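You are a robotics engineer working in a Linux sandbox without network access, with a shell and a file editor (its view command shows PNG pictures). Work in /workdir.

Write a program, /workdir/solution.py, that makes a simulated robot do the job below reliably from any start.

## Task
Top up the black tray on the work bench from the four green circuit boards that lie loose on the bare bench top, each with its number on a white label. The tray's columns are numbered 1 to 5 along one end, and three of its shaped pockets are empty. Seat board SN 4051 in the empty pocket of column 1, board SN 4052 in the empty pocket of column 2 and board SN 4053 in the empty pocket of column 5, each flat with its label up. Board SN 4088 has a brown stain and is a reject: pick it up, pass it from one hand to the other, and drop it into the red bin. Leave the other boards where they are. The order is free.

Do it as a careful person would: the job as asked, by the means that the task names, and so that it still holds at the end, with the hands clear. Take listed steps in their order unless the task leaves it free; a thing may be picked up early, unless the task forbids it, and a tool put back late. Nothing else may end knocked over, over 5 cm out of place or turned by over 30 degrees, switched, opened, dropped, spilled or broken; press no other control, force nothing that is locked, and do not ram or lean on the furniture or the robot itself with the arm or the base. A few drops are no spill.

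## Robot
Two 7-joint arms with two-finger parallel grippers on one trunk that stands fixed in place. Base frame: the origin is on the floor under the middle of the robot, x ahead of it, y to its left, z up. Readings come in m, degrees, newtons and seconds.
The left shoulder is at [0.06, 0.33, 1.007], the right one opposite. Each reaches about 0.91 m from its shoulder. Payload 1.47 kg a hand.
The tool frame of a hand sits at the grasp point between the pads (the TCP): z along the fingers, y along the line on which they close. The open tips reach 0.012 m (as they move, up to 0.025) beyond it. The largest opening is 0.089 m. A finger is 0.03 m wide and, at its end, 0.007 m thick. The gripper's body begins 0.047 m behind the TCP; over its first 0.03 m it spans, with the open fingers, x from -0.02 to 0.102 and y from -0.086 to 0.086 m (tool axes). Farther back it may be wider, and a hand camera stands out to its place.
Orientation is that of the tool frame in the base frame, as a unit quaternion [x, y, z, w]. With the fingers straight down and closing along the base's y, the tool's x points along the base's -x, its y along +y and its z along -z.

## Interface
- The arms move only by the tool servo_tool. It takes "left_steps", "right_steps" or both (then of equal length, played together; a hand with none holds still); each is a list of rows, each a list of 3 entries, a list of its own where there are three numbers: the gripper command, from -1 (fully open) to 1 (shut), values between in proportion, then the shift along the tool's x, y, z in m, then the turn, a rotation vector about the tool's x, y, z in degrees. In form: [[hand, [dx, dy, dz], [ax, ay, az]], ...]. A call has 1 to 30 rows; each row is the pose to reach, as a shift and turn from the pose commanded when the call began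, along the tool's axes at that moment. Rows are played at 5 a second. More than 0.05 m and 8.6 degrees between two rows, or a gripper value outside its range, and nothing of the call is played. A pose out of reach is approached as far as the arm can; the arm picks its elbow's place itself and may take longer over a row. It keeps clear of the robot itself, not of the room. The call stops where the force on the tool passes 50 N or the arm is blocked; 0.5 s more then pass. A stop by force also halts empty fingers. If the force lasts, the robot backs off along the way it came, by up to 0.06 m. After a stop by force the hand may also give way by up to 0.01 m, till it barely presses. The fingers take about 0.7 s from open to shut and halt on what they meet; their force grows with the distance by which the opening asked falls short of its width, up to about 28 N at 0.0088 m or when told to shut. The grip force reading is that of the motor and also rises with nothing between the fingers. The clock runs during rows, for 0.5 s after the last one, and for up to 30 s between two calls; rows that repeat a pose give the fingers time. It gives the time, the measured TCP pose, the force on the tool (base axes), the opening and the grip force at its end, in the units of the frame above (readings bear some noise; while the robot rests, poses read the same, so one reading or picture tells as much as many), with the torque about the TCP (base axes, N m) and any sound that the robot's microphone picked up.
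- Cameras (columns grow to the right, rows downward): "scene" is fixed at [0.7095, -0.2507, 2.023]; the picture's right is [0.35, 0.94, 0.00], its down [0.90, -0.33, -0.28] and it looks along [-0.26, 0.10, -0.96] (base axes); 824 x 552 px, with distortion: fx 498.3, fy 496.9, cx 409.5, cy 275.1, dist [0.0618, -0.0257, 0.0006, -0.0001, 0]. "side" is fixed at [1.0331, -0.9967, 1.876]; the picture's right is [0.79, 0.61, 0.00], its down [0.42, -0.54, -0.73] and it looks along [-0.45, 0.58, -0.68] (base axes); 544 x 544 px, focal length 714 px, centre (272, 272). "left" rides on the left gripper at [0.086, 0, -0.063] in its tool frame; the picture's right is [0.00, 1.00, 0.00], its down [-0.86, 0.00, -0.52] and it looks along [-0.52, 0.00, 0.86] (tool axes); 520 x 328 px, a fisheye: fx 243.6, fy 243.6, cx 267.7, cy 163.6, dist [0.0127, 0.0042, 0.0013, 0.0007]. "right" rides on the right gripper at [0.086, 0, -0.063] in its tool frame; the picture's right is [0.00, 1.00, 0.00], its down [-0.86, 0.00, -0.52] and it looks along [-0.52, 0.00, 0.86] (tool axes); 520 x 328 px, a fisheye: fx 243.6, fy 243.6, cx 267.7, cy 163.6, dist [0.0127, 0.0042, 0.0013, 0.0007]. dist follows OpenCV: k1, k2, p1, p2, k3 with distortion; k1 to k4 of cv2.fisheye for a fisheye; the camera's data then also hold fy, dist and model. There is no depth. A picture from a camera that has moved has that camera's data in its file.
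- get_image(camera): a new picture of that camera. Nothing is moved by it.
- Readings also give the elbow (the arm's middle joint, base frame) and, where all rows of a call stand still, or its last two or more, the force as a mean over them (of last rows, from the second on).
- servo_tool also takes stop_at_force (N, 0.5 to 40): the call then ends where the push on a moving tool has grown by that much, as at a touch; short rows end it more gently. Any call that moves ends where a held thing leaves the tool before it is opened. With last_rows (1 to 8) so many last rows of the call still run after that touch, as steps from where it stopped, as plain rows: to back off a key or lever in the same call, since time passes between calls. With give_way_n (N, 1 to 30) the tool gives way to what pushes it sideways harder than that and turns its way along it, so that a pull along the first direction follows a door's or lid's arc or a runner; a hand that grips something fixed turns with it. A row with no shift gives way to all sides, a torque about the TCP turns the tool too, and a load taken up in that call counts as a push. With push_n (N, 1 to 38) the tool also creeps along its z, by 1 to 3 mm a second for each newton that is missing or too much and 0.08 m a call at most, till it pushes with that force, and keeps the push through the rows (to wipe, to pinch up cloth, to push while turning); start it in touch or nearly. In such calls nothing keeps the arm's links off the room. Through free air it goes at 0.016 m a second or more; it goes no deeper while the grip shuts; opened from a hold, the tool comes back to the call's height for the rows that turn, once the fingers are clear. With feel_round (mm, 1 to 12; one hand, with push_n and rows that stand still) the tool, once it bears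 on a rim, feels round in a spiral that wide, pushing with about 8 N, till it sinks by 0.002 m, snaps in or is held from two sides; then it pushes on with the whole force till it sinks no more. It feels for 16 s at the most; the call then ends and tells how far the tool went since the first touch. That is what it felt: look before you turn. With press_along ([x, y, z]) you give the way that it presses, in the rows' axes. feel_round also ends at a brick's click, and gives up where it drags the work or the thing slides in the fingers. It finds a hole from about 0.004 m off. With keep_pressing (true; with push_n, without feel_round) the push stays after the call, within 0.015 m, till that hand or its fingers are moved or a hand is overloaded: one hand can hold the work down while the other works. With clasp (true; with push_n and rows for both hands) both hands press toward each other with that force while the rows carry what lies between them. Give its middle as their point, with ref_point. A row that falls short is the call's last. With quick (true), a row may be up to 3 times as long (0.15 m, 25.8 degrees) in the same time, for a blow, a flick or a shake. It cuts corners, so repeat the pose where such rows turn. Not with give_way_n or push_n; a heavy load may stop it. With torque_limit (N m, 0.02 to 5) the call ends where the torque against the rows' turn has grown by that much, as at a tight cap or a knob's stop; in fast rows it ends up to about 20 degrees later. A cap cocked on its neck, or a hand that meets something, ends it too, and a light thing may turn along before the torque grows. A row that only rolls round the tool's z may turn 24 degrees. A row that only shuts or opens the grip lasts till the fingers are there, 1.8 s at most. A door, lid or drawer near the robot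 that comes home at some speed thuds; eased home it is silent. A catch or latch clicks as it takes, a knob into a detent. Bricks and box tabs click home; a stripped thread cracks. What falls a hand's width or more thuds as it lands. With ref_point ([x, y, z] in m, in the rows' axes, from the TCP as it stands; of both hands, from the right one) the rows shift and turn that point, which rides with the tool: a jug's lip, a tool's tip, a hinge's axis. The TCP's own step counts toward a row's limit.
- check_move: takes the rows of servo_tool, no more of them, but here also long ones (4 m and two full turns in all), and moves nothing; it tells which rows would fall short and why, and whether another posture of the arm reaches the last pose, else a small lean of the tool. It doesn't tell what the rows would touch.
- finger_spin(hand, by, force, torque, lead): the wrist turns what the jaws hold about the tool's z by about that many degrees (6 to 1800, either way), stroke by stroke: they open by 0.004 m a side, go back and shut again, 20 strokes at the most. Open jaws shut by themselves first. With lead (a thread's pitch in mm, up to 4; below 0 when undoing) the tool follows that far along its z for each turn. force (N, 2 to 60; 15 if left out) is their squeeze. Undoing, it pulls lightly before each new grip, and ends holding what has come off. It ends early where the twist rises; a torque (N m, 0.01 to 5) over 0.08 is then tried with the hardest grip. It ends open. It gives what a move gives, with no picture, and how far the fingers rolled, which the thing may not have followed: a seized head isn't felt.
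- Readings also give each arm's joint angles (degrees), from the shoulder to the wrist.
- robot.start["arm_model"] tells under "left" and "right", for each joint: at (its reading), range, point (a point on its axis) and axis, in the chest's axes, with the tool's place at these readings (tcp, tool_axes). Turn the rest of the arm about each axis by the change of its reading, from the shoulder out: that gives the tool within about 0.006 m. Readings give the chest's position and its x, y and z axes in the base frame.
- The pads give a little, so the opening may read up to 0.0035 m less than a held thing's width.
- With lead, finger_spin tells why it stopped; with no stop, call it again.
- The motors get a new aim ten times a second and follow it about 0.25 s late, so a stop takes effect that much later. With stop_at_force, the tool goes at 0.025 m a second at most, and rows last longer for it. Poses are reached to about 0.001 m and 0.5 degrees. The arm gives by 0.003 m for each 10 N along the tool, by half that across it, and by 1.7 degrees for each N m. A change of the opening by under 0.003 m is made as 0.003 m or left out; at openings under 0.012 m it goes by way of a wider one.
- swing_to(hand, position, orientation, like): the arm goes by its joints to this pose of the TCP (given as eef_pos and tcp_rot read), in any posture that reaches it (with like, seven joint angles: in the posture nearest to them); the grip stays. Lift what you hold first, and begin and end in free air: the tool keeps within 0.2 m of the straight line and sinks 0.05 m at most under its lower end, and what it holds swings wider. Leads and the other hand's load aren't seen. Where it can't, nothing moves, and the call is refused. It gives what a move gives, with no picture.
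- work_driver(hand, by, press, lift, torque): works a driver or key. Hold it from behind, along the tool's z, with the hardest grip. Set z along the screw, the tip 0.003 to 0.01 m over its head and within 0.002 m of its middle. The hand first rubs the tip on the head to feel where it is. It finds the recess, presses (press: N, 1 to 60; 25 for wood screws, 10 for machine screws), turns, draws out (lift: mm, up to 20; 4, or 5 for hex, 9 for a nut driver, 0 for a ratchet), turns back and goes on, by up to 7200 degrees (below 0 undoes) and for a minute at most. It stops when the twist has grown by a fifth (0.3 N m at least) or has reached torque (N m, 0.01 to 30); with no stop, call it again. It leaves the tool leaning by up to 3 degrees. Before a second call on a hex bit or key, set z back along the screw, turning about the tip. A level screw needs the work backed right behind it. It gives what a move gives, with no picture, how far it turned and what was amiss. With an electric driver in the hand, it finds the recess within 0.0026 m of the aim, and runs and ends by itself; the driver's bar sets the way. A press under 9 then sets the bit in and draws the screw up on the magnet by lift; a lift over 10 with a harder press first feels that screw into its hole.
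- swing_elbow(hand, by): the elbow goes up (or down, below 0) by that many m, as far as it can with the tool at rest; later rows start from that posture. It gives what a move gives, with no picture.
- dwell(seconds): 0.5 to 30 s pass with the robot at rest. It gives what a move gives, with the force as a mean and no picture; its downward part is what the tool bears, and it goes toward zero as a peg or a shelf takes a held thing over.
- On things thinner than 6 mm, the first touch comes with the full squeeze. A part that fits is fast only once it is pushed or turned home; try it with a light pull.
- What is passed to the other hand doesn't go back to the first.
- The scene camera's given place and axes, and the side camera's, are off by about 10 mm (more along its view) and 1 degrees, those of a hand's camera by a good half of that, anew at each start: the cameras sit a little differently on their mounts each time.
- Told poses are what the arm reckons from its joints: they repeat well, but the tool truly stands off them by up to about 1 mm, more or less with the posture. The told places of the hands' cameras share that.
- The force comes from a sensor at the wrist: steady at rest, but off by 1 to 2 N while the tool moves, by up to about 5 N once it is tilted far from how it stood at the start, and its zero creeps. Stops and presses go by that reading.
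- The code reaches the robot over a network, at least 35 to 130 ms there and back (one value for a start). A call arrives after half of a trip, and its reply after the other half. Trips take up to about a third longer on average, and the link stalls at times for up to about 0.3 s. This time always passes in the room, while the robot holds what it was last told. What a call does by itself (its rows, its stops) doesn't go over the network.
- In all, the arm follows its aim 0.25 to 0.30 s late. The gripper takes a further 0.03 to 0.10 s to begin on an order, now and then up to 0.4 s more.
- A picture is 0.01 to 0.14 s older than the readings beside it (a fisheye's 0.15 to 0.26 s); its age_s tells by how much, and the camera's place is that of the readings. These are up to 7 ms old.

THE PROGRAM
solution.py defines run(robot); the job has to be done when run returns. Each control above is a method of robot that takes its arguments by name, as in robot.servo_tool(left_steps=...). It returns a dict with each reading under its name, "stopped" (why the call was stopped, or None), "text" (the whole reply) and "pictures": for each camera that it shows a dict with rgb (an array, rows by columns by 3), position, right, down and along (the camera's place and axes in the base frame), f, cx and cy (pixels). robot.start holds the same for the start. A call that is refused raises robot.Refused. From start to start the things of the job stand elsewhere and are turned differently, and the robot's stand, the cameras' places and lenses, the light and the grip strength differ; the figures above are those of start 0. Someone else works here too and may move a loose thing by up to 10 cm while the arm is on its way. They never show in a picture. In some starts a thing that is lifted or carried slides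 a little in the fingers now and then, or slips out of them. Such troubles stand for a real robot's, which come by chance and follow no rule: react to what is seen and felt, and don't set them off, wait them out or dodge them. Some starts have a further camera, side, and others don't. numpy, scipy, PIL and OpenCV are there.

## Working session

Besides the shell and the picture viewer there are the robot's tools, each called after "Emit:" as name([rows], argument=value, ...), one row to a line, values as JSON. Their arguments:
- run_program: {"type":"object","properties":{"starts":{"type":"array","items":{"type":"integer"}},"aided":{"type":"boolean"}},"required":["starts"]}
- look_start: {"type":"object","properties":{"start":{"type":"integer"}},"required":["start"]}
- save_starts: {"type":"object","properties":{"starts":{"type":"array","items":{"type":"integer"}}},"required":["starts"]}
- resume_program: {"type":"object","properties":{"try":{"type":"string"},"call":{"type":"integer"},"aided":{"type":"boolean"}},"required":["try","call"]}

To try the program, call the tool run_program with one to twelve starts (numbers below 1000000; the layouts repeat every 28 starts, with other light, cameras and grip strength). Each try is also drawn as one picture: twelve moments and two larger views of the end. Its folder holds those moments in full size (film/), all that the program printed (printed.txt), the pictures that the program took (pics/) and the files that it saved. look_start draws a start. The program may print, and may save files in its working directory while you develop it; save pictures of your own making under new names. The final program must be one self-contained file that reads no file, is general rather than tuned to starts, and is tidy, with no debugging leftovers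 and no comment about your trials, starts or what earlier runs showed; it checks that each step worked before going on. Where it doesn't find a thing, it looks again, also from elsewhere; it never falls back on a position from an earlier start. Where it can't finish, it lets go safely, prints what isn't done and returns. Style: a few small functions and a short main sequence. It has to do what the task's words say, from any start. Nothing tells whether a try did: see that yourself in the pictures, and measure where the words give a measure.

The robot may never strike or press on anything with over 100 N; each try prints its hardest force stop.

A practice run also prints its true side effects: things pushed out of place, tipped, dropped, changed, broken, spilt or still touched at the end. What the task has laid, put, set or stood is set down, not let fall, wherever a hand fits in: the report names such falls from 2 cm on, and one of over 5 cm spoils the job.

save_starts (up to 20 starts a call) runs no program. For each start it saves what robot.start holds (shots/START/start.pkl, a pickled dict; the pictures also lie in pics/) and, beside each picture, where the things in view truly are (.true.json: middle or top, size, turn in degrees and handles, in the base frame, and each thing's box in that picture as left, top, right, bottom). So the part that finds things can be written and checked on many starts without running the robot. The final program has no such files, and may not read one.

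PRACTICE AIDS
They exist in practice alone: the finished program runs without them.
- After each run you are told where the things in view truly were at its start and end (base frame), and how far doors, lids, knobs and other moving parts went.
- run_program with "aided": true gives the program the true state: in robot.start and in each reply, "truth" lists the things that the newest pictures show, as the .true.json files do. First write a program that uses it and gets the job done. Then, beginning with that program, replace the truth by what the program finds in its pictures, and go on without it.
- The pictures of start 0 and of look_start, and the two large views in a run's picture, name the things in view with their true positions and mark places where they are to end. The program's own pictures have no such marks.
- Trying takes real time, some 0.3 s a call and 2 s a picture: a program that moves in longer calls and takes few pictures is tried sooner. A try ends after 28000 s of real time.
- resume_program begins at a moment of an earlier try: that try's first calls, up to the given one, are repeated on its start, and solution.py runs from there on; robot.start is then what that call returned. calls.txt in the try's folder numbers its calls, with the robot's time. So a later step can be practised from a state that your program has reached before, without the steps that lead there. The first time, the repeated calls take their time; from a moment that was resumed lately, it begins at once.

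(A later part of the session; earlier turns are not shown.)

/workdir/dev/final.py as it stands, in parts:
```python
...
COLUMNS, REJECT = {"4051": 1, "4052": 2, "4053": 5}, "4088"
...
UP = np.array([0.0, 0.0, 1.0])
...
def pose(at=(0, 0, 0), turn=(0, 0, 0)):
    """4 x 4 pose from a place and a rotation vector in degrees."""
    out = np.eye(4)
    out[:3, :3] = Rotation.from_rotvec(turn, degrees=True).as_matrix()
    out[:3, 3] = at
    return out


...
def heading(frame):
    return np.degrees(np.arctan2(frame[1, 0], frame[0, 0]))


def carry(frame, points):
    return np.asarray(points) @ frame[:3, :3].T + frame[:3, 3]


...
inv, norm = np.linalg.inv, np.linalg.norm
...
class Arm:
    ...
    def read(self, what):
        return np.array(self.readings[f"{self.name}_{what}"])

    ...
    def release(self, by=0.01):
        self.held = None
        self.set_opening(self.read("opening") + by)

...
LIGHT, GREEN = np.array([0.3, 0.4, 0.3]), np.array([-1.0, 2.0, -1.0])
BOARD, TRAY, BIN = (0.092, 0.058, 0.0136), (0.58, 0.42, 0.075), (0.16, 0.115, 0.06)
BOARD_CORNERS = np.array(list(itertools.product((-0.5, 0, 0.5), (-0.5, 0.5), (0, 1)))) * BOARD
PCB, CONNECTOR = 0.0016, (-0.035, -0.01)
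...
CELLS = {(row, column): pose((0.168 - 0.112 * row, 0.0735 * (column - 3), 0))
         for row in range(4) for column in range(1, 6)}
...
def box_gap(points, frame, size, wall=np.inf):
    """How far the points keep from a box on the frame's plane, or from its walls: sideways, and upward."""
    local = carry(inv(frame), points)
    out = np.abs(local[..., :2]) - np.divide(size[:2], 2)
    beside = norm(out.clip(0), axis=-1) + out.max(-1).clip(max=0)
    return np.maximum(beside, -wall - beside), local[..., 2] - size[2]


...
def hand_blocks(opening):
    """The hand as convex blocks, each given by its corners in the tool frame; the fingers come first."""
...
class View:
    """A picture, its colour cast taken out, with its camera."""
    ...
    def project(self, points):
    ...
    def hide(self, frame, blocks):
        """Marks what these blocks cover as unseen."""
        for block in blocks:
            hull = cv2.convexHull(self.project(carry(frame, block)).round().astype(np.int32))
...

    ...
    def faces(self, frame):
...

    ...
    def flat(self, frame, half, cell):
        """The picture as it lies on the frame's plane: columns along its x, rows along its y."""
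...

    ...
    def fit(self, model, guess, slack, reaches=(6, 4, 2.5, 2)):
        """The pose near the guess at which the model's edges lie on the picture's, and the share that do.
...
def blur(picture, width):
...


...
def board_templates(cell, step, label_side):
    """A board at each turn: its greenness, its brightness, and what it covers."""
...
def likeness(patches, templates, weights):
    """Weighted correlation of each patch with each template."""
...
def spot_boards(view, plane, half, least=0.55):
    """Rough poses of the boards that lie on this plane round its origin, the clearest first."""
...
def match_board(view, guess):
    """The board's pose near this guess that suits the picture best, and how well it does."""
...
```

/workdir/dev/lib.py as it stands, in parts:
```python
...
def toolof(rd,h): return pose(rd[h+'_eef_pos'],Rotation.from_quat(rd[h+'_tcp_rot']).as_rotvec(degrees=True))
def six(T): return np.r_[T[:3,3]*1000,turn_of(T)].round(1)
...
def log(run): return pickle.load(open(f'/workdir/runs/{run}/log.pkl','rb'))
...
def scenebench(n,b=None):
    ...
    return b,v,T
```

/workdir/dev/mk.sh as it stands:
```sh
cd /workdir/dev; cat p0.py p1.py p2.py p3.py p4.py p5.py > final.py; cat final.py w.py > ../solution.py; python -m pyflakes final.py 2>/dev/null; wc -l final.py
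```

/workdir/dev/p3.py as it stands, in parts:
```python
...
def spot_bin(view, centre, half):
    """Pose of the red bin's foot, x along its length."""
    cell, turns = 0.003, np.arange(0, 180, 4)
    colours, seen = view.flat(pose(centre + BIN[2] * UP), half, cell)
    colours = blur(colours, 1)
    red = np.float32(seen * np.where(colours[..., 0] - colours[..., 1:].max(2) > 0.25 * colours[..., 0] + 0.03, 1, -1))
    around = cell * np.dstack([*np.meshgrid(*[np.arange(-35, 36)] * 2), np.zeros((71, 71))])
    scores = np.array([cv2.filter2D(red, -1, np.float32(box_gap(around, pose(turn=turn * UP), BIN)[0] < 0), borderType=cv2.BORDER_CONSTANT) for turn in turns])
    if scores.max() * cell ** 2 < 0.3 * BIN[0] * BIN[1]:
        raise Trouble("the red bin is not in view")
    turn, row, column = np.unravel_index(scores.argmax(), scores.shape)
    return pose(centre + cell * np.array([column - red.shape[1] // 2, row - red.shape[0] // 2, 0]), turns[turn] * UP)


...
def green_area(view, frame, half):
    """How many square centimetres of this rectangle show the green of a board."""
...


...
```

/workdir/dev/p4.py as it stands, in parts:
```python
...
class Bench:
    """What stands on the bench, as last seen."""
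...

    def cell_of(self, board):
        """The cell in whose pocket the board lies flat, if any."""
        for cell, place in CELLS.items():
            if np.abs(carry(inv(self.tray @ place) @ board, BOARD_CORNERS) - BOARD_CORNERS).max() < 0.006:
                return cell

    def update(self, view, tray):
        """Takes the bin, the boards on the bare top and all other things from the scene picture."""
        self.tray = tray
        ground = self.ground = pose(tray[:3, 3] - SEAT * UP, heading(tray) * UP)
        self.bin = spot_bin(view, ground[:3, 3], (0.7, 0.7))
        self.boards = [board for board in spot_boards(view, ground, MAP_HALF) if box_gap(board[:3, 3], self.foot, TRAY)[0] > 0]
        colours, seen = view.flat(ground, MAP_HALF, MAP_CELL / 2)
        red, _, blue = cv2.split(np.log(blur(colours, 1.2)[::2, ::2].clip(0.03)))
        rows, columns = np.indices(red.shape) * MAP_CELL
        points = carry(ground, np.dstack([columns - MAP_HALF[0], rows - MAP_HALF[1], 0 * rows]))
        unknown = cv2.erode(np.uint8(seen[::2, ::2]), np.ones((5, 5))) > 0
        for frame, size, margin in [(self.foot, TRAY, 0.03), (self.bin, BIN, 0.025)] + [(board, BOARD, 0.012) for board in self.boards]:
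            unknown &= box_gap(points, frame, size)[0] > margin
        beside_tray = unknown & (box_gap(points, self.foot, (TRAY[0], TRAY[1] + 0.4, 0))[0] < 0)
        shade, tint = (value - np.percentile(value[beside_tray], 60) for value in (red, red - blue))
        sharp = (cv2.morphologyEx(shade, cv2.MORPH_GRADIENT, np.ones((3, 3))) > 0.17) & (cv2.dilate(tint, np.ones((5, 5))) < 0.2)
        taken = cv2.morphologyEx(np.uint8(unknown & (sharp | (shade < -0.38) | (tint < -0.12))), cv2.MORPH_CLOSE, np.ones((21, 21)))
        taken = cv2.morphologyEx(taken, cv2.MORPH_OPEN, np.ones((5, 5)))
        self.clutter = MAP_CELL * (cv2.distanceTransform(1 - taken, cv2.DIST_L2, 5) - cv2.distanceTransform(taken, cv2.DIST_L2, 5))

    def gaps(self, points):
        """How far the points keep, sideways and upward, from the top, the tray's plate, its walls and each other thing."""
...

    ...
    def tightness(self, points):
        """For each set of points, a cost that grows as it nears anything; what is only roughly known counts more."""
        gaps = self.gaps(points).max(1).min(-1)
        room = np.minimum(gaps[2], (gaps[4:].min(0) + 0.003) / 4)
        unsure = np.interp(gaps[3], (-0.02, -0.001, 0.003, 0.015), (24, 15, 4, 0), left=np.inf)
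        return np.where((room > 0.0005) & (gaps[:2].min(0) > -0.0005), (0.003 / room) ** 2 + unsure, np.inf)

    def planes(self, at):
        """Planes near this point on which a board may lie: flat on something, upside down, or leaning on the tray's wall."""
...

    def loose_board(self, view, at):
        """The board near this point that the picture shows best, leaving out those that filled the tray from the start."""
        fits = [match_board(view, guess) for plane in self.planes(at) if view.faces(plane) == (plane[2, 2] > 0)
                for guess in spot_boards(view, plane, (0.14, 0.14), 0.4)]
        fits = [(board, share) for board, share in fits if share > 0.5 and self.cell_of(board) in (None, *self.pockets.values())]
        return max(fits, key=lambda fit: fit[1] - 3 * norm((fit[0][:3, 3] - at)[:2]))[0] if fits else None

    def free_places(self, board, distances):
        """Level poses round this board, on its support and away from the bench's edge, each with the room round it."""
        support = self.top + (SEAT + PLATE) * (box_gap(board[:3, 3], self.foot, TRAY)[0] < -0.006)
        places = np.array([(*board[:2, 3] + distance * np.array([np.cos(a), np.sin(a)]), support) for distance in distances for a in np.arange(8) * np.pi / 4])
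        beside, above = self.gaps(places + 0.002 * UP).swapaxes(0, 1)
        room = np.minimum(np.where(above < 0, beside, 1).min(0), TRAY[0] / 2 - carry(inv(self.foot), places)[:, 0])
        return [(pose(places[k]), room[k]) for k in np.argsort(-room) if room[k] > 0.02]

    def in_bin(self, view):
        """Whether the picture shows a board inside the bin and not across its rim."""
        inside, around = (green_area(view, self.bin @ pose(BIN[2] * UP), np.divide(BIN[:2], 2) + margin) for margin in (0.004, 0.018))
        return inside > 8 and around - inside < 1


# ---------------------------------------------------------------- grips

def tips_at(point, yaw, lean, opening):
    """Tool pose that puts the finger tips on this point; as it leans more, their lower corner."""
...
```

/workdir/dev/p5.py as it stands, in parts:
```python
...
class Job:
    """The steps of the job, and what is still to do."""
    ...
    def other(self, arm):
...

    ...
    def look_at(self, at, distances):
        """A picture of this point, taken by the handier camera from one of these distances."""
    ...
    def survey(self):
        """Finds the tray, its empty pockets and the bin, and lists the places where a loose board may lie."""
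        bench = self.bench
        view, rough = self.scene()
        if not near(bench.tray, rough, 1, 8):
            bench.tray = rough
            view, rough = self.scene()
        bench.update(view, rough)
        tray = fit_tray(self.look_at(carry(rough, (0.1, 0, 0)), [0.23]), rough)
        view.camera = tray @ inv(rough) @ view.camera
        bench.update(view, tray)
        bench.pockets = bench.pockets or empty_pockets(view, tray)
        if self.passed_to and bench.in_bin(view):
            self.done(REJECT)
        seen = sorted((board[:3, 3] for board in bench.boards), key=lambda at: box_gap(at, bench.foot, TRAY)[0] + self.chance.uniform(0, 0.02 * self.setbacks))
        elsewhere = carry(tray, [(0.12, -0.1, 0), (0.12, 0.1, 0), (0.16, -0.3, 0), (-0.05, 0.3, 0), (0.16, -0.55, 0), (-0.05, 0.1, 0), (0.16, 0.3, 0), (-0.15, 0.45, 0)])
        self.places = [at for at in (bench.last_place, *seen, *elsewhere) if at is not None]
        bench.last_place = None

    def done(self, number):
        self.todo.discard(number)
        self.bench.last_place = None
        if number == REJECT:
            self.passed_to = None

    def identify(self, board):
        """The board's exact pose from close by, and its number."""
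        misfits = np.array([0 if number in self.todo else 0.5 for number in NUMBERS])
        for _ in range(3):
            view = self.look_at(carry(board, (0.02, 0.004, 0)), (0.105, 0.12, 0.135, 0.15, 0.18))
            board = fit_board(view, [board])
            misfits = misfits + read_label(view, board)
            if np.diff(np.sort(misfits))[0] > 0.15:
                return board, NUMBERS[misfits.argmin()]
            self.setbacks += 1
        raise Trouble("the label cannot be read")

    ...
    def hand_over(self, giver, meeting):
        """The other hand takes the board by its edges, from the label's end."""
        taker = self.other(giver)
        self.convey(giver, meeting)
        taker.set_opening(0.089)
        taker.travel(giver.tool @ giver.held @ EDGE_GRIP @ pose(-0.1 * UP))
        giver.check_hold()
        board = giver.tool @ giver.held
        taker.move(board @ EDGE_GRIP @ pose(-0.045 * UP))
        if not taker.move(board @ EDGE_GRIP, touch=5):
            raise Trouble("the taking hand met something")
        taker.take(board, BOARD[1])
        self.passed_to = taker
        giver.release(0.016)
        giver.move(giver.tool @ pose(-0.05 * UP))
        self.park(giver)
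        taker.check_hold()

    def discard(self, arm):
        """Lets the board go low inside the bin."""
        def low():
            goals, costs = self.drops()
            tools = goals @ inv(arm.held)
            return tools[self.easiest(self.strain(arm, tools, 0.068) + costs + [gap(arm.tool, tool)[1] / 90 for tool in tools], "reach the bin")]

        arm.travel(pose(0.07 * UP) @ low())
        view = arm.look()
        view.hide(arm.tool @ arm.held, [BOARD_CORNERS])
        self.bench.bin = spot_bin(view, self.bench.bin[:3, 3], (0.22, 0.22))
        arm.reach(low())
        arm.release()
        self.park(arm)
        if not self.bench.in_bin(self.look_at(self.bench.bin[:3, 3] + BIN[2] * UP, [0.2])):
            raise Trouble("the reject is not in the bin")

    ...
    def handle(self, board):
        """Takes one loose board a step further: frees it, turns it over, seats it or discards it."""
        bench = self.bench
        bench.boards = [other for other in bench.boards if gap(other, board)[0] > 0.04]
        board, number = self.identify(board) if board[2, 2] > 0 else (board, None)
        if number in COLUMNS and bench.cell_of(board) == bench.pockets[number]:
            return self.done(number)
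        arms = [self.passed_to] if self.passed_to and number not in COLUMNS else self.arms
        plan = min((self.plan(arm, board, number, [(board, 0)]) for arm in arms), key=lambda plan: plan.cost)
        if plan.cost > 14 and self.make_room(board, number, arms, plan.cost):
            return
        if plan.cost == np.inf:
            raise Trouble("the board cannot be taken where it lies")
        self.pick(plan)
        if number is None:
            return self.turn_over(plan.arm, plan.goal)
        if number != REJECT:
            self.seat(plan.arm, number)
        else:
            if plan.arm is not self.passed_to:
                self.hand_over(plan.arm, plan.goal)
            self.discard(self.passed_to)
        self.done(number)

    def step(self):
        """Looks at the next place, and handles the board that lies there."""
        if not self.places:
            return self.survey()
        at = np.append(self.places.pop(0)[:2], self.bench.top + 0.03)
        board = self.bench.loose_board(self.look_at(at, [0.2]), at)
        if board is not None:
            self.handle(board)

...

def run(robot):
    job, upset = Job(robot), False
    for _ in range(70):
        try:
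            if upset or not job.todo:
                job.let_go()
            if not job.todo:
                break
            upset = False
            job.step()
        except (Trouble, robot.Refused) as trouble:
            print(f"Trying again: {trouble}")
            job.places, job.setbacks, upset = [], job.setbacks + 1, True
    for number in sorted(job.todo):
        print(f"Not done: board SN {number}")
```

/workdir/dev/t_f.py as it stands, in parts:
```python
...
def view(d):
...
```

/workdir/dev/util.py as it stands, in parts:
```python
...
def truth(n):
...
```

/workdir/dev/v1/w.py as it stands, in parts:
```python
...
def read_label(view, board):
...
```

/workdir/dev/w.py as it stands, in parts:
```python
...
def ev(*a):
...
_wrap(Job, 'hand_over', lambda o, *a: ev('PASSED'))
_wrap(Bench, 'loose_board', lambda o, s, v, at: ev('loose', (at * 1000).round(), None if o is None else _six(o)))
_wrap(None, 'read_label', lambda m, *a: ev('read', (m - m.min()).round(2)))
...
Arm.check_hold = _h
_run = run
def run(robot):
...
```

View /workdir/dev/v/g.png

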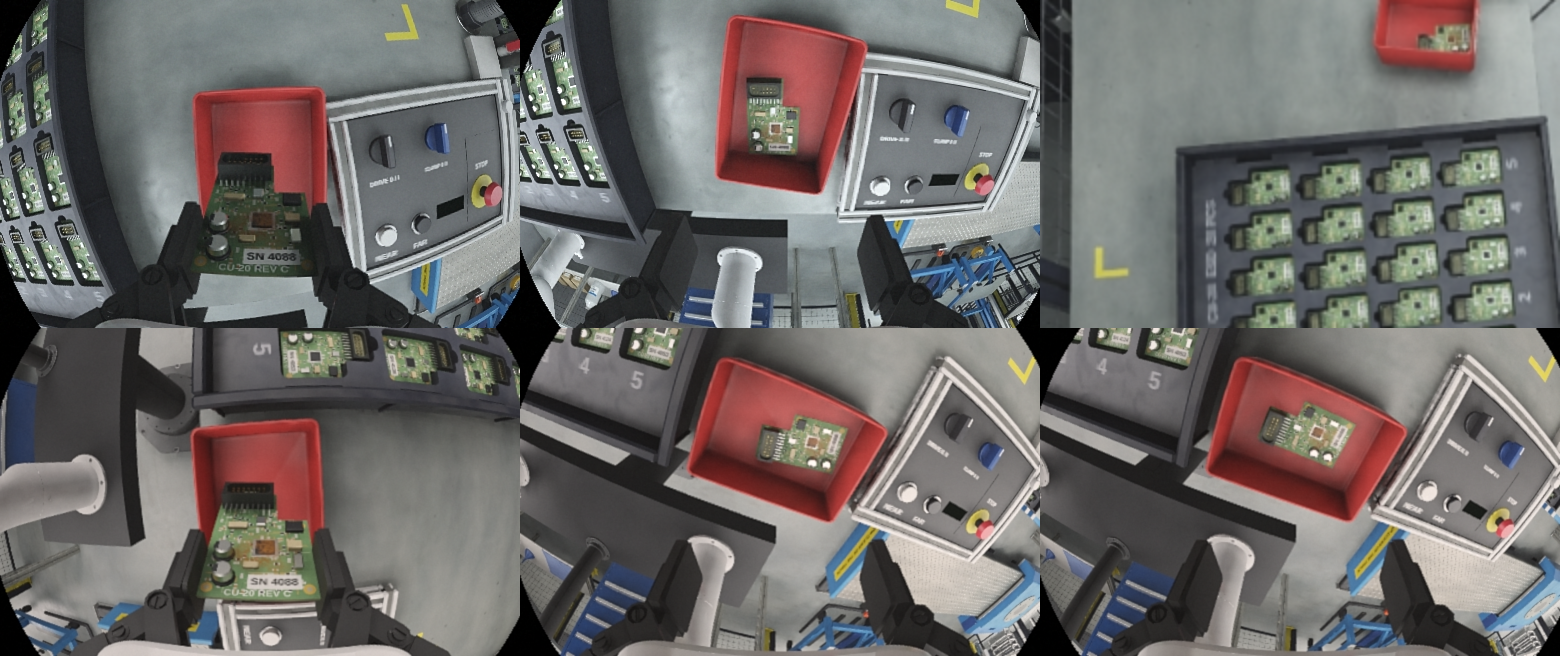

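```bash
cd /workdir/dev; cat > t_ls.py <<'E'
from lib import *
import sys,re
def viewof(e):
    t,c,p,rd,_=e; v=View(p,rd['mount']); v.hide(toolof(rd,c),hand_blocks(rd[c+'_opening'])[:4]); return v
def ncc(view,board):
    cell=0.0015; green,light,cover=board_templates(cell,360,view.faces(board)); rim=len(cover[0])//2
    colours,seen=view.flat(board@pose(PCB*UP),(rim*cell,)*2,cell/2); colours=blur(colours*seen[...,None],1)[::2,::2]
    g=colours@GREEN/(blur(colours@LIGHT,6)+.1); l=colours@LIGHT
    return likeness([g],green,[cv2.dilate(cover[0],np.ones((9,9)))])[0,0], likeness([l],light,cover**4)[0,0]
if __name__=='__main__':
  run=sys.argv[1]; L=log(run); E=open(f'/workdir/runs/{run}/events.txt').read().split('\n')
  b=Bench(); b.pockets={'4051':(1,1),'4052':(1,2),'4053':(0,5)}
  for k,l in enumerate(E):
    if ' loose ' not in l: continue
    i=int(E[k-1].split()[2])
    if i>int(sys.argv[2]): break
    at=np.array(re.findall(r'-?\d+\.',l.split('loose')[1].split(']')[0]),float)/1000
    v=viewof(L[i]); b.tray=L[i][3]['tray']; print(i,at)
    fits=[(match_board(v,g),j) for j,p in enumerate(b.planes(at)) if v.faces(p)==(p[2,2]>0) for g in spot_boards(v,p,(.14,.14),.4)]
    for (B,s),j in sorted(fits,key=lambda f:-f[0][1]):
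        if s>.45: print('   ',j,six(B),round(s,2),np.round(ncc(v,B),2),b.cell_of(B))
E
python t_ls.py 013_start14 66
```

```text
4 [0.481 0.247 0.914]
    0 [479.3 248.3 879.9   1.2   0.3  77.1] 0.83 [0.84 0.81] None
    7 [480.  248.2 882.8  -2.6   2.4  77.7] 0.82 [0.84 0.81] None
    1 [480.6 247.9 884.9  -4.    0.6  77.7] 0.76 [0.83 0.81] None
    1 [501.   96.6 918.8   4.6 -13.7 176.9] 0.49 [0.63 0.59] None
    8 [499.   21.3 912.1  10.2 -26.3 171. ] 0.48 [0.42 0.62] None
8 [0.647 0.182 0.914]
    0 [588.  327.4 886.2   1.7   0.3 -82.7] 0.87 [0.81 0.75] None
    1 [522.3 296.9 925.4  -9.2   0.3  82.9] 0.51 [0.5  0.62] None
16 [0.589 0.332 0.908]
    0 [476.5 335.  881.1   1.7   0.8  75.9] 0.84 [0.81 0.79] None
    1 [482.  333.1 891.2  -2.2  -3.1  75.4] 0.73 [0.78 0.74] None
    9 [511.6 102.  928.8   9.3 -46.5 150.1] 0.67 [0.41 0.53] None
24 [0.478 0.335 0.911]
28 [ 0.764 -0.475  0.912]
    0 [ 761.8 -468.3  881.3    1.2   -2.9  -39.8] 0.88 [0.86 0.83] None
    1 [ 761.8 -468.5  884.1    4.5    3.3  -39.7] 0.85 [0.85 0.82] None
    8 [ 724.7 -122.5  911.6   -5.2  -26.3 -172.1] 0.72 [0.39 0.5 ] None
37 [0.439 0.563 0.912]
    0 [434.7 567.6 879.4   1.1  -1.3 -28.9] 0.85 [0.82 0.77] None
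    1 [434.7 567.6 881.3   4.    1.6 -29. ] 0.85 [0.82 0.77] None
    2 [434.8 567.5 887.4   7.5   9.7 -29.1] 0.71 [0.81 0.73] None
47 [ 0.551 -0.454  0.914]
    8 [ 603.2 -231.8  951.   -13.2  -29.2  -59.6] 0.82 [ 0.24 -0.2 ] None
    8 [ 612.  -125.7  918.1   -0.7  -30.5 -173.1] 0.64 [0.47 0.4 ] None
    0 [ 494.7 -442.8  883.     3.1    0.5   -1.5] 0.46 [0.6  0.56] None
51 [ 0.529 -0.45   0.914]
52 [0.547 0.049 0.914]
    1 [ 610.3   23.5  912.    -3.4   -0.9 -179.2] 0.84 [0.86 0.81] None
    2 [ 610.3   23.5  912.1   -3.    -1.2 -179.2] 0.84 [0.86 0.81] None
    0 [ 610.3   23.5  911.3   -5.8   -0.4 -179. ] 0.83 [0.86 0.81] None
    8 [ 610.3   23.4  911.9   -3.7    2.2 -179.3] 0.82 [0.86 0.81] None
    0 [498.7  24.6 915.5   2.6  -1.9 179.8] 0.78 [0.77 0.64] (0, 2)
    2 [ 606.4   97.5  913.7   -2.2   -0.1 -179.1] 0.78 [0.79 0.62] (1, 1)
    8 [ 606.3   97.8  912.9   -2.7    0.8 -179.1] 0.78 [0.8  0.62] (1, 1)
    0 [ 606.1   98.3  911.7   -3.9    2.1 -178.8] 0.78 [0.8  0.61] None
    9 [ 606.2   98.1  912.1   -3.2    1.8 -179. ] 0.78 [0.8  0.61] None
    1 [499.1  24.6 916.2   2.   -2.3 179.7] 0.77 [0.77 0.64] (0, 2)
    8 [499.   24.6 916.1   2.1  -2.8 179.7] 0.77 [0.77 0.64] (0, 2)
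    1 [ 606.3   97.7  913.2   -2.6    0.5 -179.1] 0.77 [0.8  0.62] (1, 1)
    2 [499.3  24.6 916.4   1.8  -2.2 179.7] 0.75 [0.77 0.64] (0, 2)
    1 [ 498.4   97.3  916.2   -2.7    1.4 -178.6] 0.74 [0.75 0.58] (0, 1)
    0 [608.5 -53.3 897.8   6.8  11.7 179.4] 0.63 [0.56 0.61] None
    0 [ 488.3  -54.2  896.6  -13.2   -1.2 -178.9] 0.6 [0.71 0.55] None
    10 [ 491.6  101.2  905.5  -12.4   14.  -177.2] 0.57 [0.73 0.57] None
    1 [501.4 -48.1 917.3   1.8  -8.3 178.8] 0.55 [0.73 0.56] None
    10 [ 606.2   98.7  912.9  -11.5   46.2 -173.1] 0.49 [0.74 0.56] None
    2 [ 511.   -40.1  933.3    5.5    9.6 -178.4] 0.49 [0.63 0.53] None
54 [ 0.547 -0.151  0.914]
    0 [ 612.8 -122.2  915.3   -0.9   -1.4  179.9] 0.85 [0.84 0.79] (1, 4)
    2 [ 612.9 -122.1  916.2   -2.1   -2.5  179.8] 0.84 [0.84 0.79] (1, 4)
    1 [ 612.9 -122.1  916.    -1.8   -2.3  179.8] 0.84 [0.84 0.79] (1, 4)
    8 [ 612.8 -122.1  915.4   -1.4   -0.9  179.9] 0.84 [0.84 0.79] (1, 4)
    1 [ 503.  -121.8  915.3    0.8    2.8 -179.9] 0.83 [0.74 0.61] (0, 4)
    2 [ 504.  -121.8  916.6   -1.5   -3.5  179.9] 0.83 [0.74 0.61] (0, 4)
    8 [ 502.6 -121.8  914.8    0.4    2.2 -179.9] 0.82 [0.74 0.61] (0, 4)
    2 [ 613.4  -51.5  917.9    1.    -1.3 -179.6] 0.82 [0.62 0.57] (1, 3)
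    1 [ 613.1  -51.2  916.4   -0.9   -0.6 -179.6] 0.81 [0.62 0.57] (1, 3)
    1 [503.  -50.7 916.1   0.4  -0.9 179.8] 0.79 [0.72 0.57] (0, 3)
    0 [ 498.8 -121.8  910.1   -2.2    0.7 -179.2] 0.73 [0.74 0.62] (0, 4)
    8 [ 612.8 -195.1  915.4   -2.1   -1.8  179.1] 0.72 [0.7  0.61] (1, 5)
    1 [ 612.9 -197.   915.2   -0.   -10.3  177.5] 0.62 [0.73 0.61] (1, 5)
    0 [492.8 -46.9 904.3   6.5  -8.4 179.6] 0.61 [0.7 0.6] None
    1 [ 507.4 -195.   920.6   -2.8   -8.1  179. ] 0.6 [0.7  0.56] None
    0 [ 609.8 -201.4  903.3   10.2   -7.2  177.2] 0.59 [0.71 0.6 ] None
    2 [ 613.5 -196.   917.6   -1.5  -11.3  177.6] 0.59 [0.73 0.62] None
    0 [ 485.8 -206.   893.4    8.3    9.3  179.4] 0.52 [0.67 0.54] None
    10 [ 608.5 -204.7  895.9  -15.6  -62.3 -167.1] 0.46 [0.68 0.49] None
58 [ 0.529 -0.45   0.914]
    9 [ 509.  -214.4  927.4  -17.4  -59.3 -155.1] 0.61 [0.25 0.17] None
59 [0.547 0.049 0.914]
    1 [ 606.5   96.4  914.6   -3.2   -0.4 -179.1] 0.85 [0.84 0.7 ] (1, 1)
    2 [ 606.5   96.4  914.9   -3.1   -0.9 -179.1] 0.85 [0.84 0.7 ] (1, 1)
    8 [ 606.5   96.6  914.    -3.     0.7 -179.2] 0.84 [0.84 0.7 ] (1, 1)
    0 [ 606.6   96.8  913.3   -3.4    2.1 -179.1] 0.83 [0.84 0.7 ] (1, 1)
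    9 [ 497.5   97.   914.4   -3.9    3.8 -179.1] 0.83 [0.8  0.58] (0, 1)
    9 [ 606.6   96.8  912.9   -2.9    3.1 -179.2] 0.82 [0.84 0.7 ] (1, 1)
    8 [ 610.3   22.7  912.8   -2.8    1.2 -179.4] 0.81 [0.86 0.79] (1, 2)
    8 [ 498.3   96.6  916.2   -2.5    1.1 -179.2] 0.81 [0.8  0.58] (0, 1)
    2 [ 610.4   22.7  912.7   -1.9   -0.4 -179.4] 0.81 [0.86 0.79] (1, 2)
    1 [ 610.4   22.7  912.6   -2.2   -0.9 -179.4] 0.81 [0.86 0.79] (1, 2)
    1 [ 498.4   96.6  916.5   -2.5    0.5 -179.2] 0.8 [0.8  0.58] (0, 1)
    0 [498.4  24.4 914.5   5.1   0.3 179.8] 0.8 [0.79 0.61] (0, 2)
    0 [ 610.4   22.7  912.4   -2.8   -1.4 -179.4] 0.8 [0.86 0.79] (1, 2)
    2 [ 498.8   96.4  917.3   -2.    -0.6 -179.2] 0.79 [0.79 0.58] (0, 1)
    8 [499.   24.3 916.4   2.9  -2.4 179.5] 0.78 [0.79 0.61] (0, 2)
    1 [498.9  24.3 916.3   2.9  -1.9 179.6] 0.78 [0.79 0.61] (0, 2)
    2 [499.1  24.3 916.7   2.5  -2.6 179.6] 0.78 [0.79 0.62] (0, 2)
    1 [500.8 -46.5 918.9   0.3  -2.4 179.8] 0.69 [0.67 0.58] None
    1 [ 609.9  -48.3  915.4   -1.4   11.7 -178.5] 0.66 [0.63 0.69] None
    2 [ 502.9  -42.5  926.6    5.6    4.8 -178.2] 0.62 [0.65 0.57] None
    10 [ 606.8   96.   912.3   -0.3   42.5 -174.3] 0.57 [0.76 0.67] None
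    10 [494.6  98.3 907.4  18.2 -33.2 175.3] 0.5 [0.77 0.53] None
    0 [611.9 -58.7 892.8   3.9   9.2 179.4] 0.49 [0.64 0.71] None
    0 [476.7 114.3 904.5 -16.1   8.8 -86.3] 0.46 [0.48 0.51] None
61 [ 0.547 -0.151  0.914]
    1 [ 501.5 -121.7  915.8   -0.4   -2.2  180. ] 0.88 [0.81 0.65] (0, 4)
    0 [ 612.2 -121.7  914.9   -1.4    0.2 -179.8] 0.88 [0.83 0.7 ] (1, 4)
    2 [ 501.7 -121.7  916.5   -1.5   -1.8  180. ] 0.88 [0.81 0.65] (0, 4)
    8 [ 501.3 -121.6  915.1   -0.4    1.5 -179.9] 0.88 [0.81 0.65] (0, 4)
    0 [ 500.8 -121.5  913.3   -2.4    2.9 -179.9] 0.86 [0.81 0.65] (0, 4)
    1 [ 612.2 -121.7  915.6   -0.4   -2.2 -179.9] 0.86 [0.83 0.7 ] (1, 4)
    2 [ 612.1 -121.8  915.8   -0.    -2.9 -179.9] 0.86 [0.83 0.7 ] (1, 4)
    8 [ 612.1 -121.8  915.8   -1.1   -3.4 -179.9] 0.86 [0.83 0.69] (1, 4)
    8 [ 501.4 -196.8  915.7   -1.3   -2.4  179.6] 0.83 [0.8 0.6] (0, 5)
    1 [ 501.6 -196.6  916.5   -1.7   -3.3  179.6] 0.83 [0.8 0.6] None
    1 [501.6 -50.4 917.8  -0.2  -0.4 179.8] 0.83 [0.77 0.55] (0, 3)
    2 [502.8 -51.7 921.   -2.    1.5 179.5] 0.79 [0.76 0.55] None
    2 [ 502.3 -196.   919.1   -3.9   -5.6  179.7] 0.79 [0.8  0.61] None
    2 [ 612.  -195.6  914.2   -0.8   -2.8  178.8] 0.79 [0.82 0.7 ] (1, 5)
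    9 [ 500.7 -197.3  913.     0.6    0.7  179.7] 0.78 [0.79 0.59] (0, 5)
    1 [ 612.2 -195.9  912.8    0.1   -0.7  178.6] 0.78 [0.82 0.7 ] (1, 5)
    0 [ 499.6 -198.1  909.2    5.5    2.9  179.4] 0.77 [0.79 0.58] None
    0 [ 612.8 -197.3  907.8    1.2    7.8  178.2] 0.72 [0.82 0.7 ] None
    8 [ 613.  -197.7  906.3   -6.6   18.3  178.2] 0.69 [0.82 0.7 ] None
    9 [ 612.7 -197.   909.2   -7.7   34.8  175.3] 0.66 [0.83 0.69] None
    10 [ 612.7 -197.1  908.9   -5.2   35.6  175. ] 0.66 [0.83 0.69] None
    10 [ 490.7 -201.6  887.2  -18.8  -78.5 -136.4] 0.47 [0.45 0.58] None
63 [0.507 0.249 0.914]
    9 [470.5  98.2 916.5  37.7  -0.1  -2.7] 0.45 [0.34 0.44] None
64 [ 0.717 -0.351  0.914]
    1 [ 833.7 -199.8  917.2   -2.    -0.4 -179.6] 0.79 [0.67 0.71] (3, 5)
    2 [ 586.8 -432.7  941.2   -4.1   -4.7  170.2] 0.7 [0.42 0.21] None
    1 [ 723.9 -199.7  915.5   -0.8   -0.1  179. ] 0.67 [0.68 0.54] (2, 5)
    2 [ 827.7 -210.8  931.    -9.1   -6.4 -176.7] 0.63 [0.61 0.7 ] None
    8 [ 724.4 -124.6  917.7    3.2  -13.  -175.9] 0.56 [0.6  0.49] None
    2 [ 726.  -209.4  928.1   -6.7    4.9  176.1] 0.53 [0.63 0.55] None
    8 [ 613.9 -120.7  914.1   -1.2  -12.5 -170.4] 0.52 [0.56 0.51] None
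    9 [ 837.1 -184.6  912.7  -25.3   49.8  167.7] 0.49 [0.44 0.64] None
    1 [ 581.8 -440.7  920.2    2.6   -3.7  167.9] 0.48 [0.33 0.13] None
    8 [ 726.  -206.1  926.9    6.5  -13.1 -178.1] 0.48 [0.65 0.55] None
    8 [ 823.9 -217.9  940.3  -11.9  -10.9 -174.4] 0.47 [0.56 0.7 ] None
    9 [ 844.3 -150.5  878.7   -4.6   40.4  168.9] 0.46 [0.47 0.55] None
```

```bash
cd /workdir/dev; cat t_d.py; python - <<'E'
s=open('p4.py').read()
old=s[s.index('    def cell_of'):s.index('    def update')]
new='''    def cell_of(self, board, slack=0.008):
        """The cell in whose pocket the board lies flat, if any."""
        for cell, place in CELLS.items():
            if np.all(np.abs(carry(inv(self.tray @ place) @ board, BOARD_CORNERS[::2]) - BOARD_CORNERS[::2]) < (slack + 0.004, slack + 0.004, slack)):
                return cell

'''
s=s.replace(old,new)
old=s[s.index('    def loose_board'):s.index('    def free_places')]
new='''    def loose_board(self, view, at, open_cells):
        """The board near this point that the picture shows best, leaving out those in pockets other than these."""
        fits = [match_board(view, guess) for plane in self.planes(at) if view.faces(plane) == (plane[2, 2] > 0)
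                for guess in spot_boards(view, plane, (0.14, 0.14), 0.4)]
        found = []
        for board, share in sorted(fits, key=lambda fit: -fit[1]):
            again = any(norm(np.subtract(*view.project([board[:3, 3], other[:3, 3]]))) < 16 for other, _ in found)
            if share > 0.52 and not again and spot_boards(view, board, (0.003, 0.003), 0.5):
                found.append((board, share - 3 * norm((board[:3, 3] - at)[:2])))
        found = [(board, worth) for board, worth in found if self.cell_of(board, 0.011) in (None, *open_cells)]
        return max(found, key=lambda fit: fit[1])[0] if found else None

'''
s=s.replace(old,new)
old=s[s.index('    def in_bin'):s.index('\n\n# ---------------------------------------------------------------- grips')]
new='''    def in_bin(self, view):
        """Whether the picture shows a board inside the bin and not across its rim."""
        rim = spot_bin(view, self.bin[:3, 3], (0.22, 0.22)) @ pose(BIN[2] * UP)
        inside, around = (green_area(view, rim, np.divide(BIN[:2], 2) + margin) for margin in (0.002, 0.016))
        return inside > 3 and around - inside < 1
'''
s=s.replace(old,new)
s=s.replace("(gaps[:2].min(0) > -0.0005)","(gaps[0] > -0.005) & (gaps[1] > -0.002)")
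open('p4.py','w').write(s)
s=open('p3.py').read()
s=s.replace('''    red = np.float32(seen * np.where(colours[..., 0] - colours[..., 1:].max(2) > 0.25 * colours[..., 0] + 0.03, 1, -1))
''','''    red = np.uint8(seen & (colours[..., 0] - colours[..., 1:].max(2) > 0.25 * colours[..., 0] + 0.03))
    red = np.float32(np.where(cv2.morphologyEx(red, cv2.MORPH_CLOSE, np.ones((25, 25))), 1, -1 * seen))
''')
open('p3.py','w').write(s)
E
cat > t_bin2.py <<'E'
from t_ls import *
for run,idx in (('013_start14',(43,44)),('013_start1',(46,47,54,55))):
    L=log(run)
    for i in idx:
        v=viewof(L[i]); rd=L[i][3]
        if rd['held'] is not None: v.hide(toolof(rd,L[i][1])@rd['held'],[BOARD_CORNERS])
        c=np.array([.549,-.455,.88] if '14' in run else [.443,-.363,.88]); B=spot_bin(v,c,(.22,.22)); rim=B@pose(BIN[2]*UP)
        print(run,i,six(B),c,[green_area(v, rim, np.divide(BIN[:2], 2) + m) for m in (0.002, 0.016)])
for n in range(28):
    b,v,T=scenebench(n); t=[t for t in T if 'bin' in t['name']][0]; print(n,(1000*(b.bin[:2,3]-t['centre'][:2])).round(),round((heading(b.bin)-t['yaw']+90)%180-90),end=' | ')
E
python t_bin2.py
cat > t_ls2.py <<'E'
from t_ls import *
run=sys.argv[1]; L=log(run); E=open(f'/workdir/runs/{run}/events.txt').read().split('\n')
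b=Bench(); b.pockets={'4051':(1,1),'4052':(1,2),'4053':(0,5)}
for k,l in enumerate(E):
    if ' loose ' not in l: continue
    i=int(E[k-1].split()[2])
    at=np.array(re.findall(r'-?\d+\.',l.split('loose')[1].split(']')[0]),float)/1000
    v=viewof(L[i]); b.tray=L[i][3]['tray']; o=b.loose_board(v,at,[]); print(i,at,None if o is None else six(o))
E
python t_ls2.py 013_start14
```

```text
from lib import *
import time
ims=[]
for run in ('012_start0','012_start9','012_start93'):
    for i,(tag,cam,p,rd,tr) in enumerate(log(run)):
        if tag!='drop': continue
        v=View(p,rd['mount']); v.hide(rd['tool'],hand_blocks(.089)[:4]); b=Bench(); b.tray=rd['tray']; b.bin=rd['bin']; b.pockets={'4051':(1,1),'4052':(1,2),'4053':(0,5)}
        try: b.tray=truetray(tr)
        except: pass
        t0=time.time(); B=b.loose_board(v,rd['under'][:3,3]); t=rd['t']
        if B is None: print(run,i,t['tilt'],'NONE'); continue
        print(run,i,'tilt',t['tilt'],round(np.degrees(np.arccos(B[2,2]))),'err',(1000*(carry(B,(0,0,.0068))-t['centre'])).round(),'share',round(match_board(v,B)[1],2),round(time.time()-t0,1),(read_label(v,B)).round(2))
013_start14 43 [ 552. -455.  880.    0.    0.  168.] [ 0.549 -0.455  0.88 ] [np.float64(0.0), np.float64(0.0)]
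013_start14 44 [ 552. -455.  880.    0.    0.  168.] [ 0.549 -0.455  0.88 ] [np.float64(7.6000000000000005), np.float64(7.6000000000000005)]
013_start1 46 [ 446. -363.  880.    0.    0.   92.] [ 0.443 -0.363  0.88 ] [np.float64(0.0), np.float64(0.24)]
013_start1 47 [ 443. -366.  880.    0.    0.   92.] [ 0.443 -0.363  0.88 ] [np.float64(7.84), np.float64(7.84)]
013_start1 54 [ 446. -363.  880.    0.    0.   88.] [ 0.443 -0.363  0.88 ] [np.float64(0.0), np.float64(0.0)]
013_start1 55 [ 443. -363.  880.    0.    0.   92.] [ 0.443 -0.363  0.88 ] [np.float64(8.64), np.float64(8.64)]
0 [2. 3.] 0 | 1 [4. 3.] -3 | 2 [2. 3.] 0 | 3 [-4.  4.] 2 | 4 [-1.  0.] 0 | 5 [ 5. -0.] -2 | 6 [-1.  3.] 0 | 7 [1. 4.] -1 | 8 [0. 4.] 2 | 9 [5. 3.] 0 | 10 [1. 4.] 0 | 11 [-1.  5.] -2 | 12 [1. 3.] -1 | 13 [-1.  0.] 0 | 14 [ 0. -2.] -2 | 15 [-1.  6.] 0 | 16 [0. 2.] -2 | 17 [2. 3.] -3 | 18 [-1.  3.] 0 | 19 [-4.  6.] 0 | 20 [-1. -0.] -1 | 21 [-1.  5.] -1 | 22 [-2.  3.] 1 | 23 [0. 8.] 3 | 24 [-4.  5.] 0 | 25 [2. 5.] 3 | 26 [2. 3.] 0 | 27 [-1.  0.] -3 | 4 [0.481 0.247 0.914] [479.3 248.3 879.9   1.2   0.3  77.1]
8 [0.647 0.182 0.914] [588.  327.4 886.2   1.7   0.3 -82.7]
16 [0.589 0.332 0.908] [476.5 335.  881.1   1.7   0.8  75.9]
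24 [0.478 0.335 0.911] None
28 [ 0.764 -0.475  0.912] [ 761.8 -468.3  881.3    1.2   -2.9  -39.8]
37 [0.439 0.563 0.912] [434.7 567.6 879.4   1.1  -1.3 -28.9]
47 [ 0.551 -0.454  0.914] None
51 [ 0.529 -0.45   0.914] None
52 [0.547 0.049 0.914] [608.5 -53.3 897.8   6.8  11.7 179.4]
54 [ 0.547 -0.151  0.914] [ 507.4 -195.   920.6   -2.8   -8.1  179. ]
58 [ 0.529 -0.45   0.914] None
59 [0.547 0.049 0.914] None
61 [ 0.547 -0.151  0.914] None
63 [0.507 0.249 0.914] None
64 [ 0.717 -0.351  0.914] None
68 [ 0.529 -0.45   0.913] None
72 [ 0.529 -0.45   0.914] None
75 [ 0.53  -0.449  0.915] None
76 [0.547 0.05  0.915] [ 507.6  -41.2  925.5    4.2    5.6 -179.5]
80 [ 0.529 -0.453  0.91 ] None
81 [0.544 0.05  0.91 ] None
83 [ 0.545 -0.15   0.91 ] None
85 [0.502 0.249 0.91 ] None
90 [0.547 0.049 0.914] [ 609.3  -50.2  904.7   -9.1   -2.5 -179.5]
92 [ 0.547 -0.151  0.914] None
97 [0.643 0.182 0.909] None
99 [ 0.53  -0.449  0.909] [ 609.  -205.7  923.2   -2.6   43.   173. ]
103 [ 0.528 -0.446  0.912] [ 611.  -118.5  915.2   -2.7  -30.4 -176.2]
104 [0.547 0.05  0.912] [ 609.3  -50.2  905.1   -8.5   -1.8 -179. ]
106 [ 0.547 -0.15   0.912] None
112 [0.547 0.049 0.913] [608.2 -54.8 896.1   7.3  13.  179.2]
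114 [ 0.547 -0.151  0.913] [ 495.8  -44.3  902.1   -5.3   10.6 -178.9]
120 [0.548 0.049 0.915] None
122 [ 0.548 -0.151  0.915] None
128 [ 0.529 -0.446  0.914] [ 529.  -442.5  884.9    1.6   -1.1  177.9]
131 [0.646 0.183 0.913] None
132 [0.547 0.049 0.913] [502.5 -48.1 918.2   1.2 -11.8 176.7]
134 [ 0.547 -0.151  0.913] None
136 [0.507 0.249 0.913] [497.6  97.4 918.7   2.2 -14.8 179.2]
140 [0.65  0.18  0.913] None
142 [0.547 0.049 0.913] [ 608.9  -50.6  904.3   -8.3   -3.7 -179.5]
144 [ 0.547 -0.151  0.913] None
146 [0.508 0.249 0.913] None
147 [ 0.717 -0.351  0.913] None
151 [0.65  0.181 0.914] None
153 [0.548 0.05  0.914] None
155 [ 0.548 -0.15   0.914] None
157 [0.508 0.25  0.914] None
162 [0.547 0.049 0.913] [ 502.2  -43.5  923.8    4.4    3.5 -178.6]
164 [ 0.547 -0.151  0.913] None
```

```bash
cd /workdir/dev; python - <<'E'
s=open('p4.py').read()
old=s[s.index('        found = []\n'):s.index('    def free_places')]
new='''        fits += [(self.tray @ place, 0.75) for cell, place in CELLS.items() if cell not in open_cells]
        counted, found = [], []
        for board, share in sorted(fits, key=lambda fit: -fit[1]):
            ends = view.project(carry(board, [(-0.04, 0, 0), (0.04, 0, 0)]))
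            if share > 0.52 and all(np.abs(ends - other).max() > 14 for other in counted):
                counted.append(ends)
                if self.cell_of(board, 0.011) in (None, *open_cells) and spot_boards(view, board, (0.003, 0.003), 0.5):
                    found.append((board, share - 3 * norm((board[:3, 3] - at)[:2])))
        return max(found, key=lambda fit: fit[1])[0] if found else None

'''
open('p4.py','w').write(s.replace(old,new))
E
sed -i 's/b.loose_board(v,rd\[.under.\]\[:3,3\])/b.loose_board(v,rd["under"][:3,3],list(b.pockets.values()))/' t_d.py; python t_ls2.py 013_start14 | grep -v None & python t_d.py; wait
```

```text
012_start0 1 tilt 29 29 err [-1.  1.  3.] share 0.74 3.5 [-0.2  -0.23 -0.16  0.84]
012_start0 2 tilt 29 29 err [0. 1. 1.] share 0.74 3.4 [-0.7  -1.12 -0.75  0.34]
012_start0 4 tilt 0 1 err [-1.  3.  2.] share 0.74 4.3 [-0.15 -0.11 -0.11  0.86]
012_start0 5 tilt 0 1 err [-1.  2.  1.] share 0.72 3.1 [-1.12 -0.8  -0.76  0.58]
012_start9 1 tilt 7 7 err [ 2. -3.  1.] share 0.8 2.8 [ 0.89  0.86  0.86 -0.2 ]
012_start93 1 tilt 176 180 err [-0. -1. -1.] share 0.75 1.1 [-0.02 -0.02 -0.02  0.99]
012_start93 3 tilt 0 2 err [-1. -1.  3.] share 0.82 3.8 [-0.19 -0.17 -0.15  0.92]
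012_start93 4 tilt 0 1 err [-1. -1.  2.] share 0.76 4.1 [-1.   -0.63 -0.64  0.64]
012_start93 6 tilt 0 1 err [-2. -1.  4.] share 0.82 4.4 [-0.21 -0.17 -0.17  0.9 ]
012_start93 7 tilt 0 1 err [ 0. -1.  2.] share 0.78 3.6 [-0.29 -0.21 -0.19  0.89]
012_start93 9 tilt 16 14 err [-2.  0.  1.] share 0.8 4.1 [-0.16 -0.13 -0.14  0.92]
012_start93 10 tilt 16 16 err [-2. -0.  1.] share 0.76 3.2 [-0.67 -0.44 -0.49  0.72]
4 [0.481 0.247 0.914] [479.3 248.3 879.9   1.2   0.3  77.1]
8 [0.647 0.182 0.914] [588.  327.4 886.2   1.7   0.3 -82.7]
16 [0.589 0.332 0.908] [476.5 335.  881.1   1.7   0.8  75.9]
28 [ 0.764 -0.475  0.912] [ 761.8 -468.3  881.3    1.2   -2.9  -39.8]
37 [0.439 0.563 0.912] [434.7 567.6 879.4   1.1  -1.3 -28.9]
104 [0.547 0.05  0.912] [ 609.3  -50.2  905.1   -8.5   -1.8 -179. ]
128 [ 0.529 -0.446  0.914] [ 529.  -442.5  884.9    1.6   -1.1  177.9]
```

```bash
cd /workdir/dev; python - <<'E'
s=open('p5.py').read()
def rep(a,b):
    global s
    assert a in s,a
    s=s.replace(a,b)
rep('''        if self.passed_to and bench.in_bin(view):
''','''        if self.passed_to and self.binned():
''')
rep('''    def done(self, number):''','''    def binned(self):
        return self.bench.in_bin(self.look_at(self.bench.bin[:3, 3] + BIN[2] * UP, [0.2]))

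    def open_cells(self):
        return [cell for number, cell in self.bench.pockets.items() if number in self.todo]

    def done(self, number):''')
rep('''        """The board's exact pose from close by, and its number."""''','''        """The board's exact pose from close by, and its number; none for a board in a pocket that is settled."""''')
rep('''            misfits = misfits + read_label(view, board)
''','''            if self.bench.cell_of(board) not in (None, *self.open_cells()):
                return board, None
            misfits = misfits + read_label(view, board)
''')
rep('''        if number in COLUMNS and bench.cell_of(board) == bench.pockets[number]:
            return self.done(number)
''','''        if bench.cell_of(board):
            return self.done(number) if bench.cell_of(board) == bench.pockets.get(number) else None
''')
rep('''        if not self.bench.in_bin(self.look_at(self.bench.bin[:3, 3] + BIN[2] * UP, [0.2])):''','''        if not self.binned():''')
rep('''        self.passed_to = taker
        giver.release(0.016)
''','''        giver.release(0.016)
        if taker.read("opening") > BOARD[1] - 0.004:
            self.passed_to = taker
''')
rep("plan.cost > 14","plan.cost > 8")
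rep('''        board = self.bench.loose_board(self.look_at(at, [0.2]), at)
        if board is not None:
''','''        board = self.bench.loose_board(self.look_at(at, [0.2]), at, self.open_cells())
        if board is not None and (REJECT in self.todo or box_gap(board[:3, 3], self.bench.bin, BIN)[0] > 0):
''')
s=s[:s.index('\n\ndef run(robot)')]+'''
    def attempt(self, action, tries=1):
        """Tells whether the action worked; each failure calls for a new survey."""
        for _ in range(tries):
            try:
                action()
                return True
            except (Trouble, self.robot.Refused) as trouble:
                print(f"Setback: {trouble}")
                self.places, self.setbacks = [], self.setbacks + 1
        return False


def run(robot):
    job = Job(robot)
    for _ in range(70):
        if job.todo and not job.attempt(job.step):
            job.attempt(job.let_go, tries=3)
    job.attempt(job.let_go, tries=3)
    for number in sorted(job.todo):
        print(f"Not done: board SN {number}")
'''
open('p5.py','w').write(s)
s=open('w.py').read()
s=s.replace("lambda o, s, v, at: ev(","lambda o, s, v, at, c: ev(")
s=s.replace("_run = run","""_step = Job.step
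def _s(self):
    if self.arms[0].readings['time_s'] > 1100: self.todo and print('TIME', self.todo); self.todo = set(); return
    _step(self)
Job.step = _s
_run = run""")
open('w.py','w').write(s)
E
sh mk.sh
```

```text
1111 final.py
```

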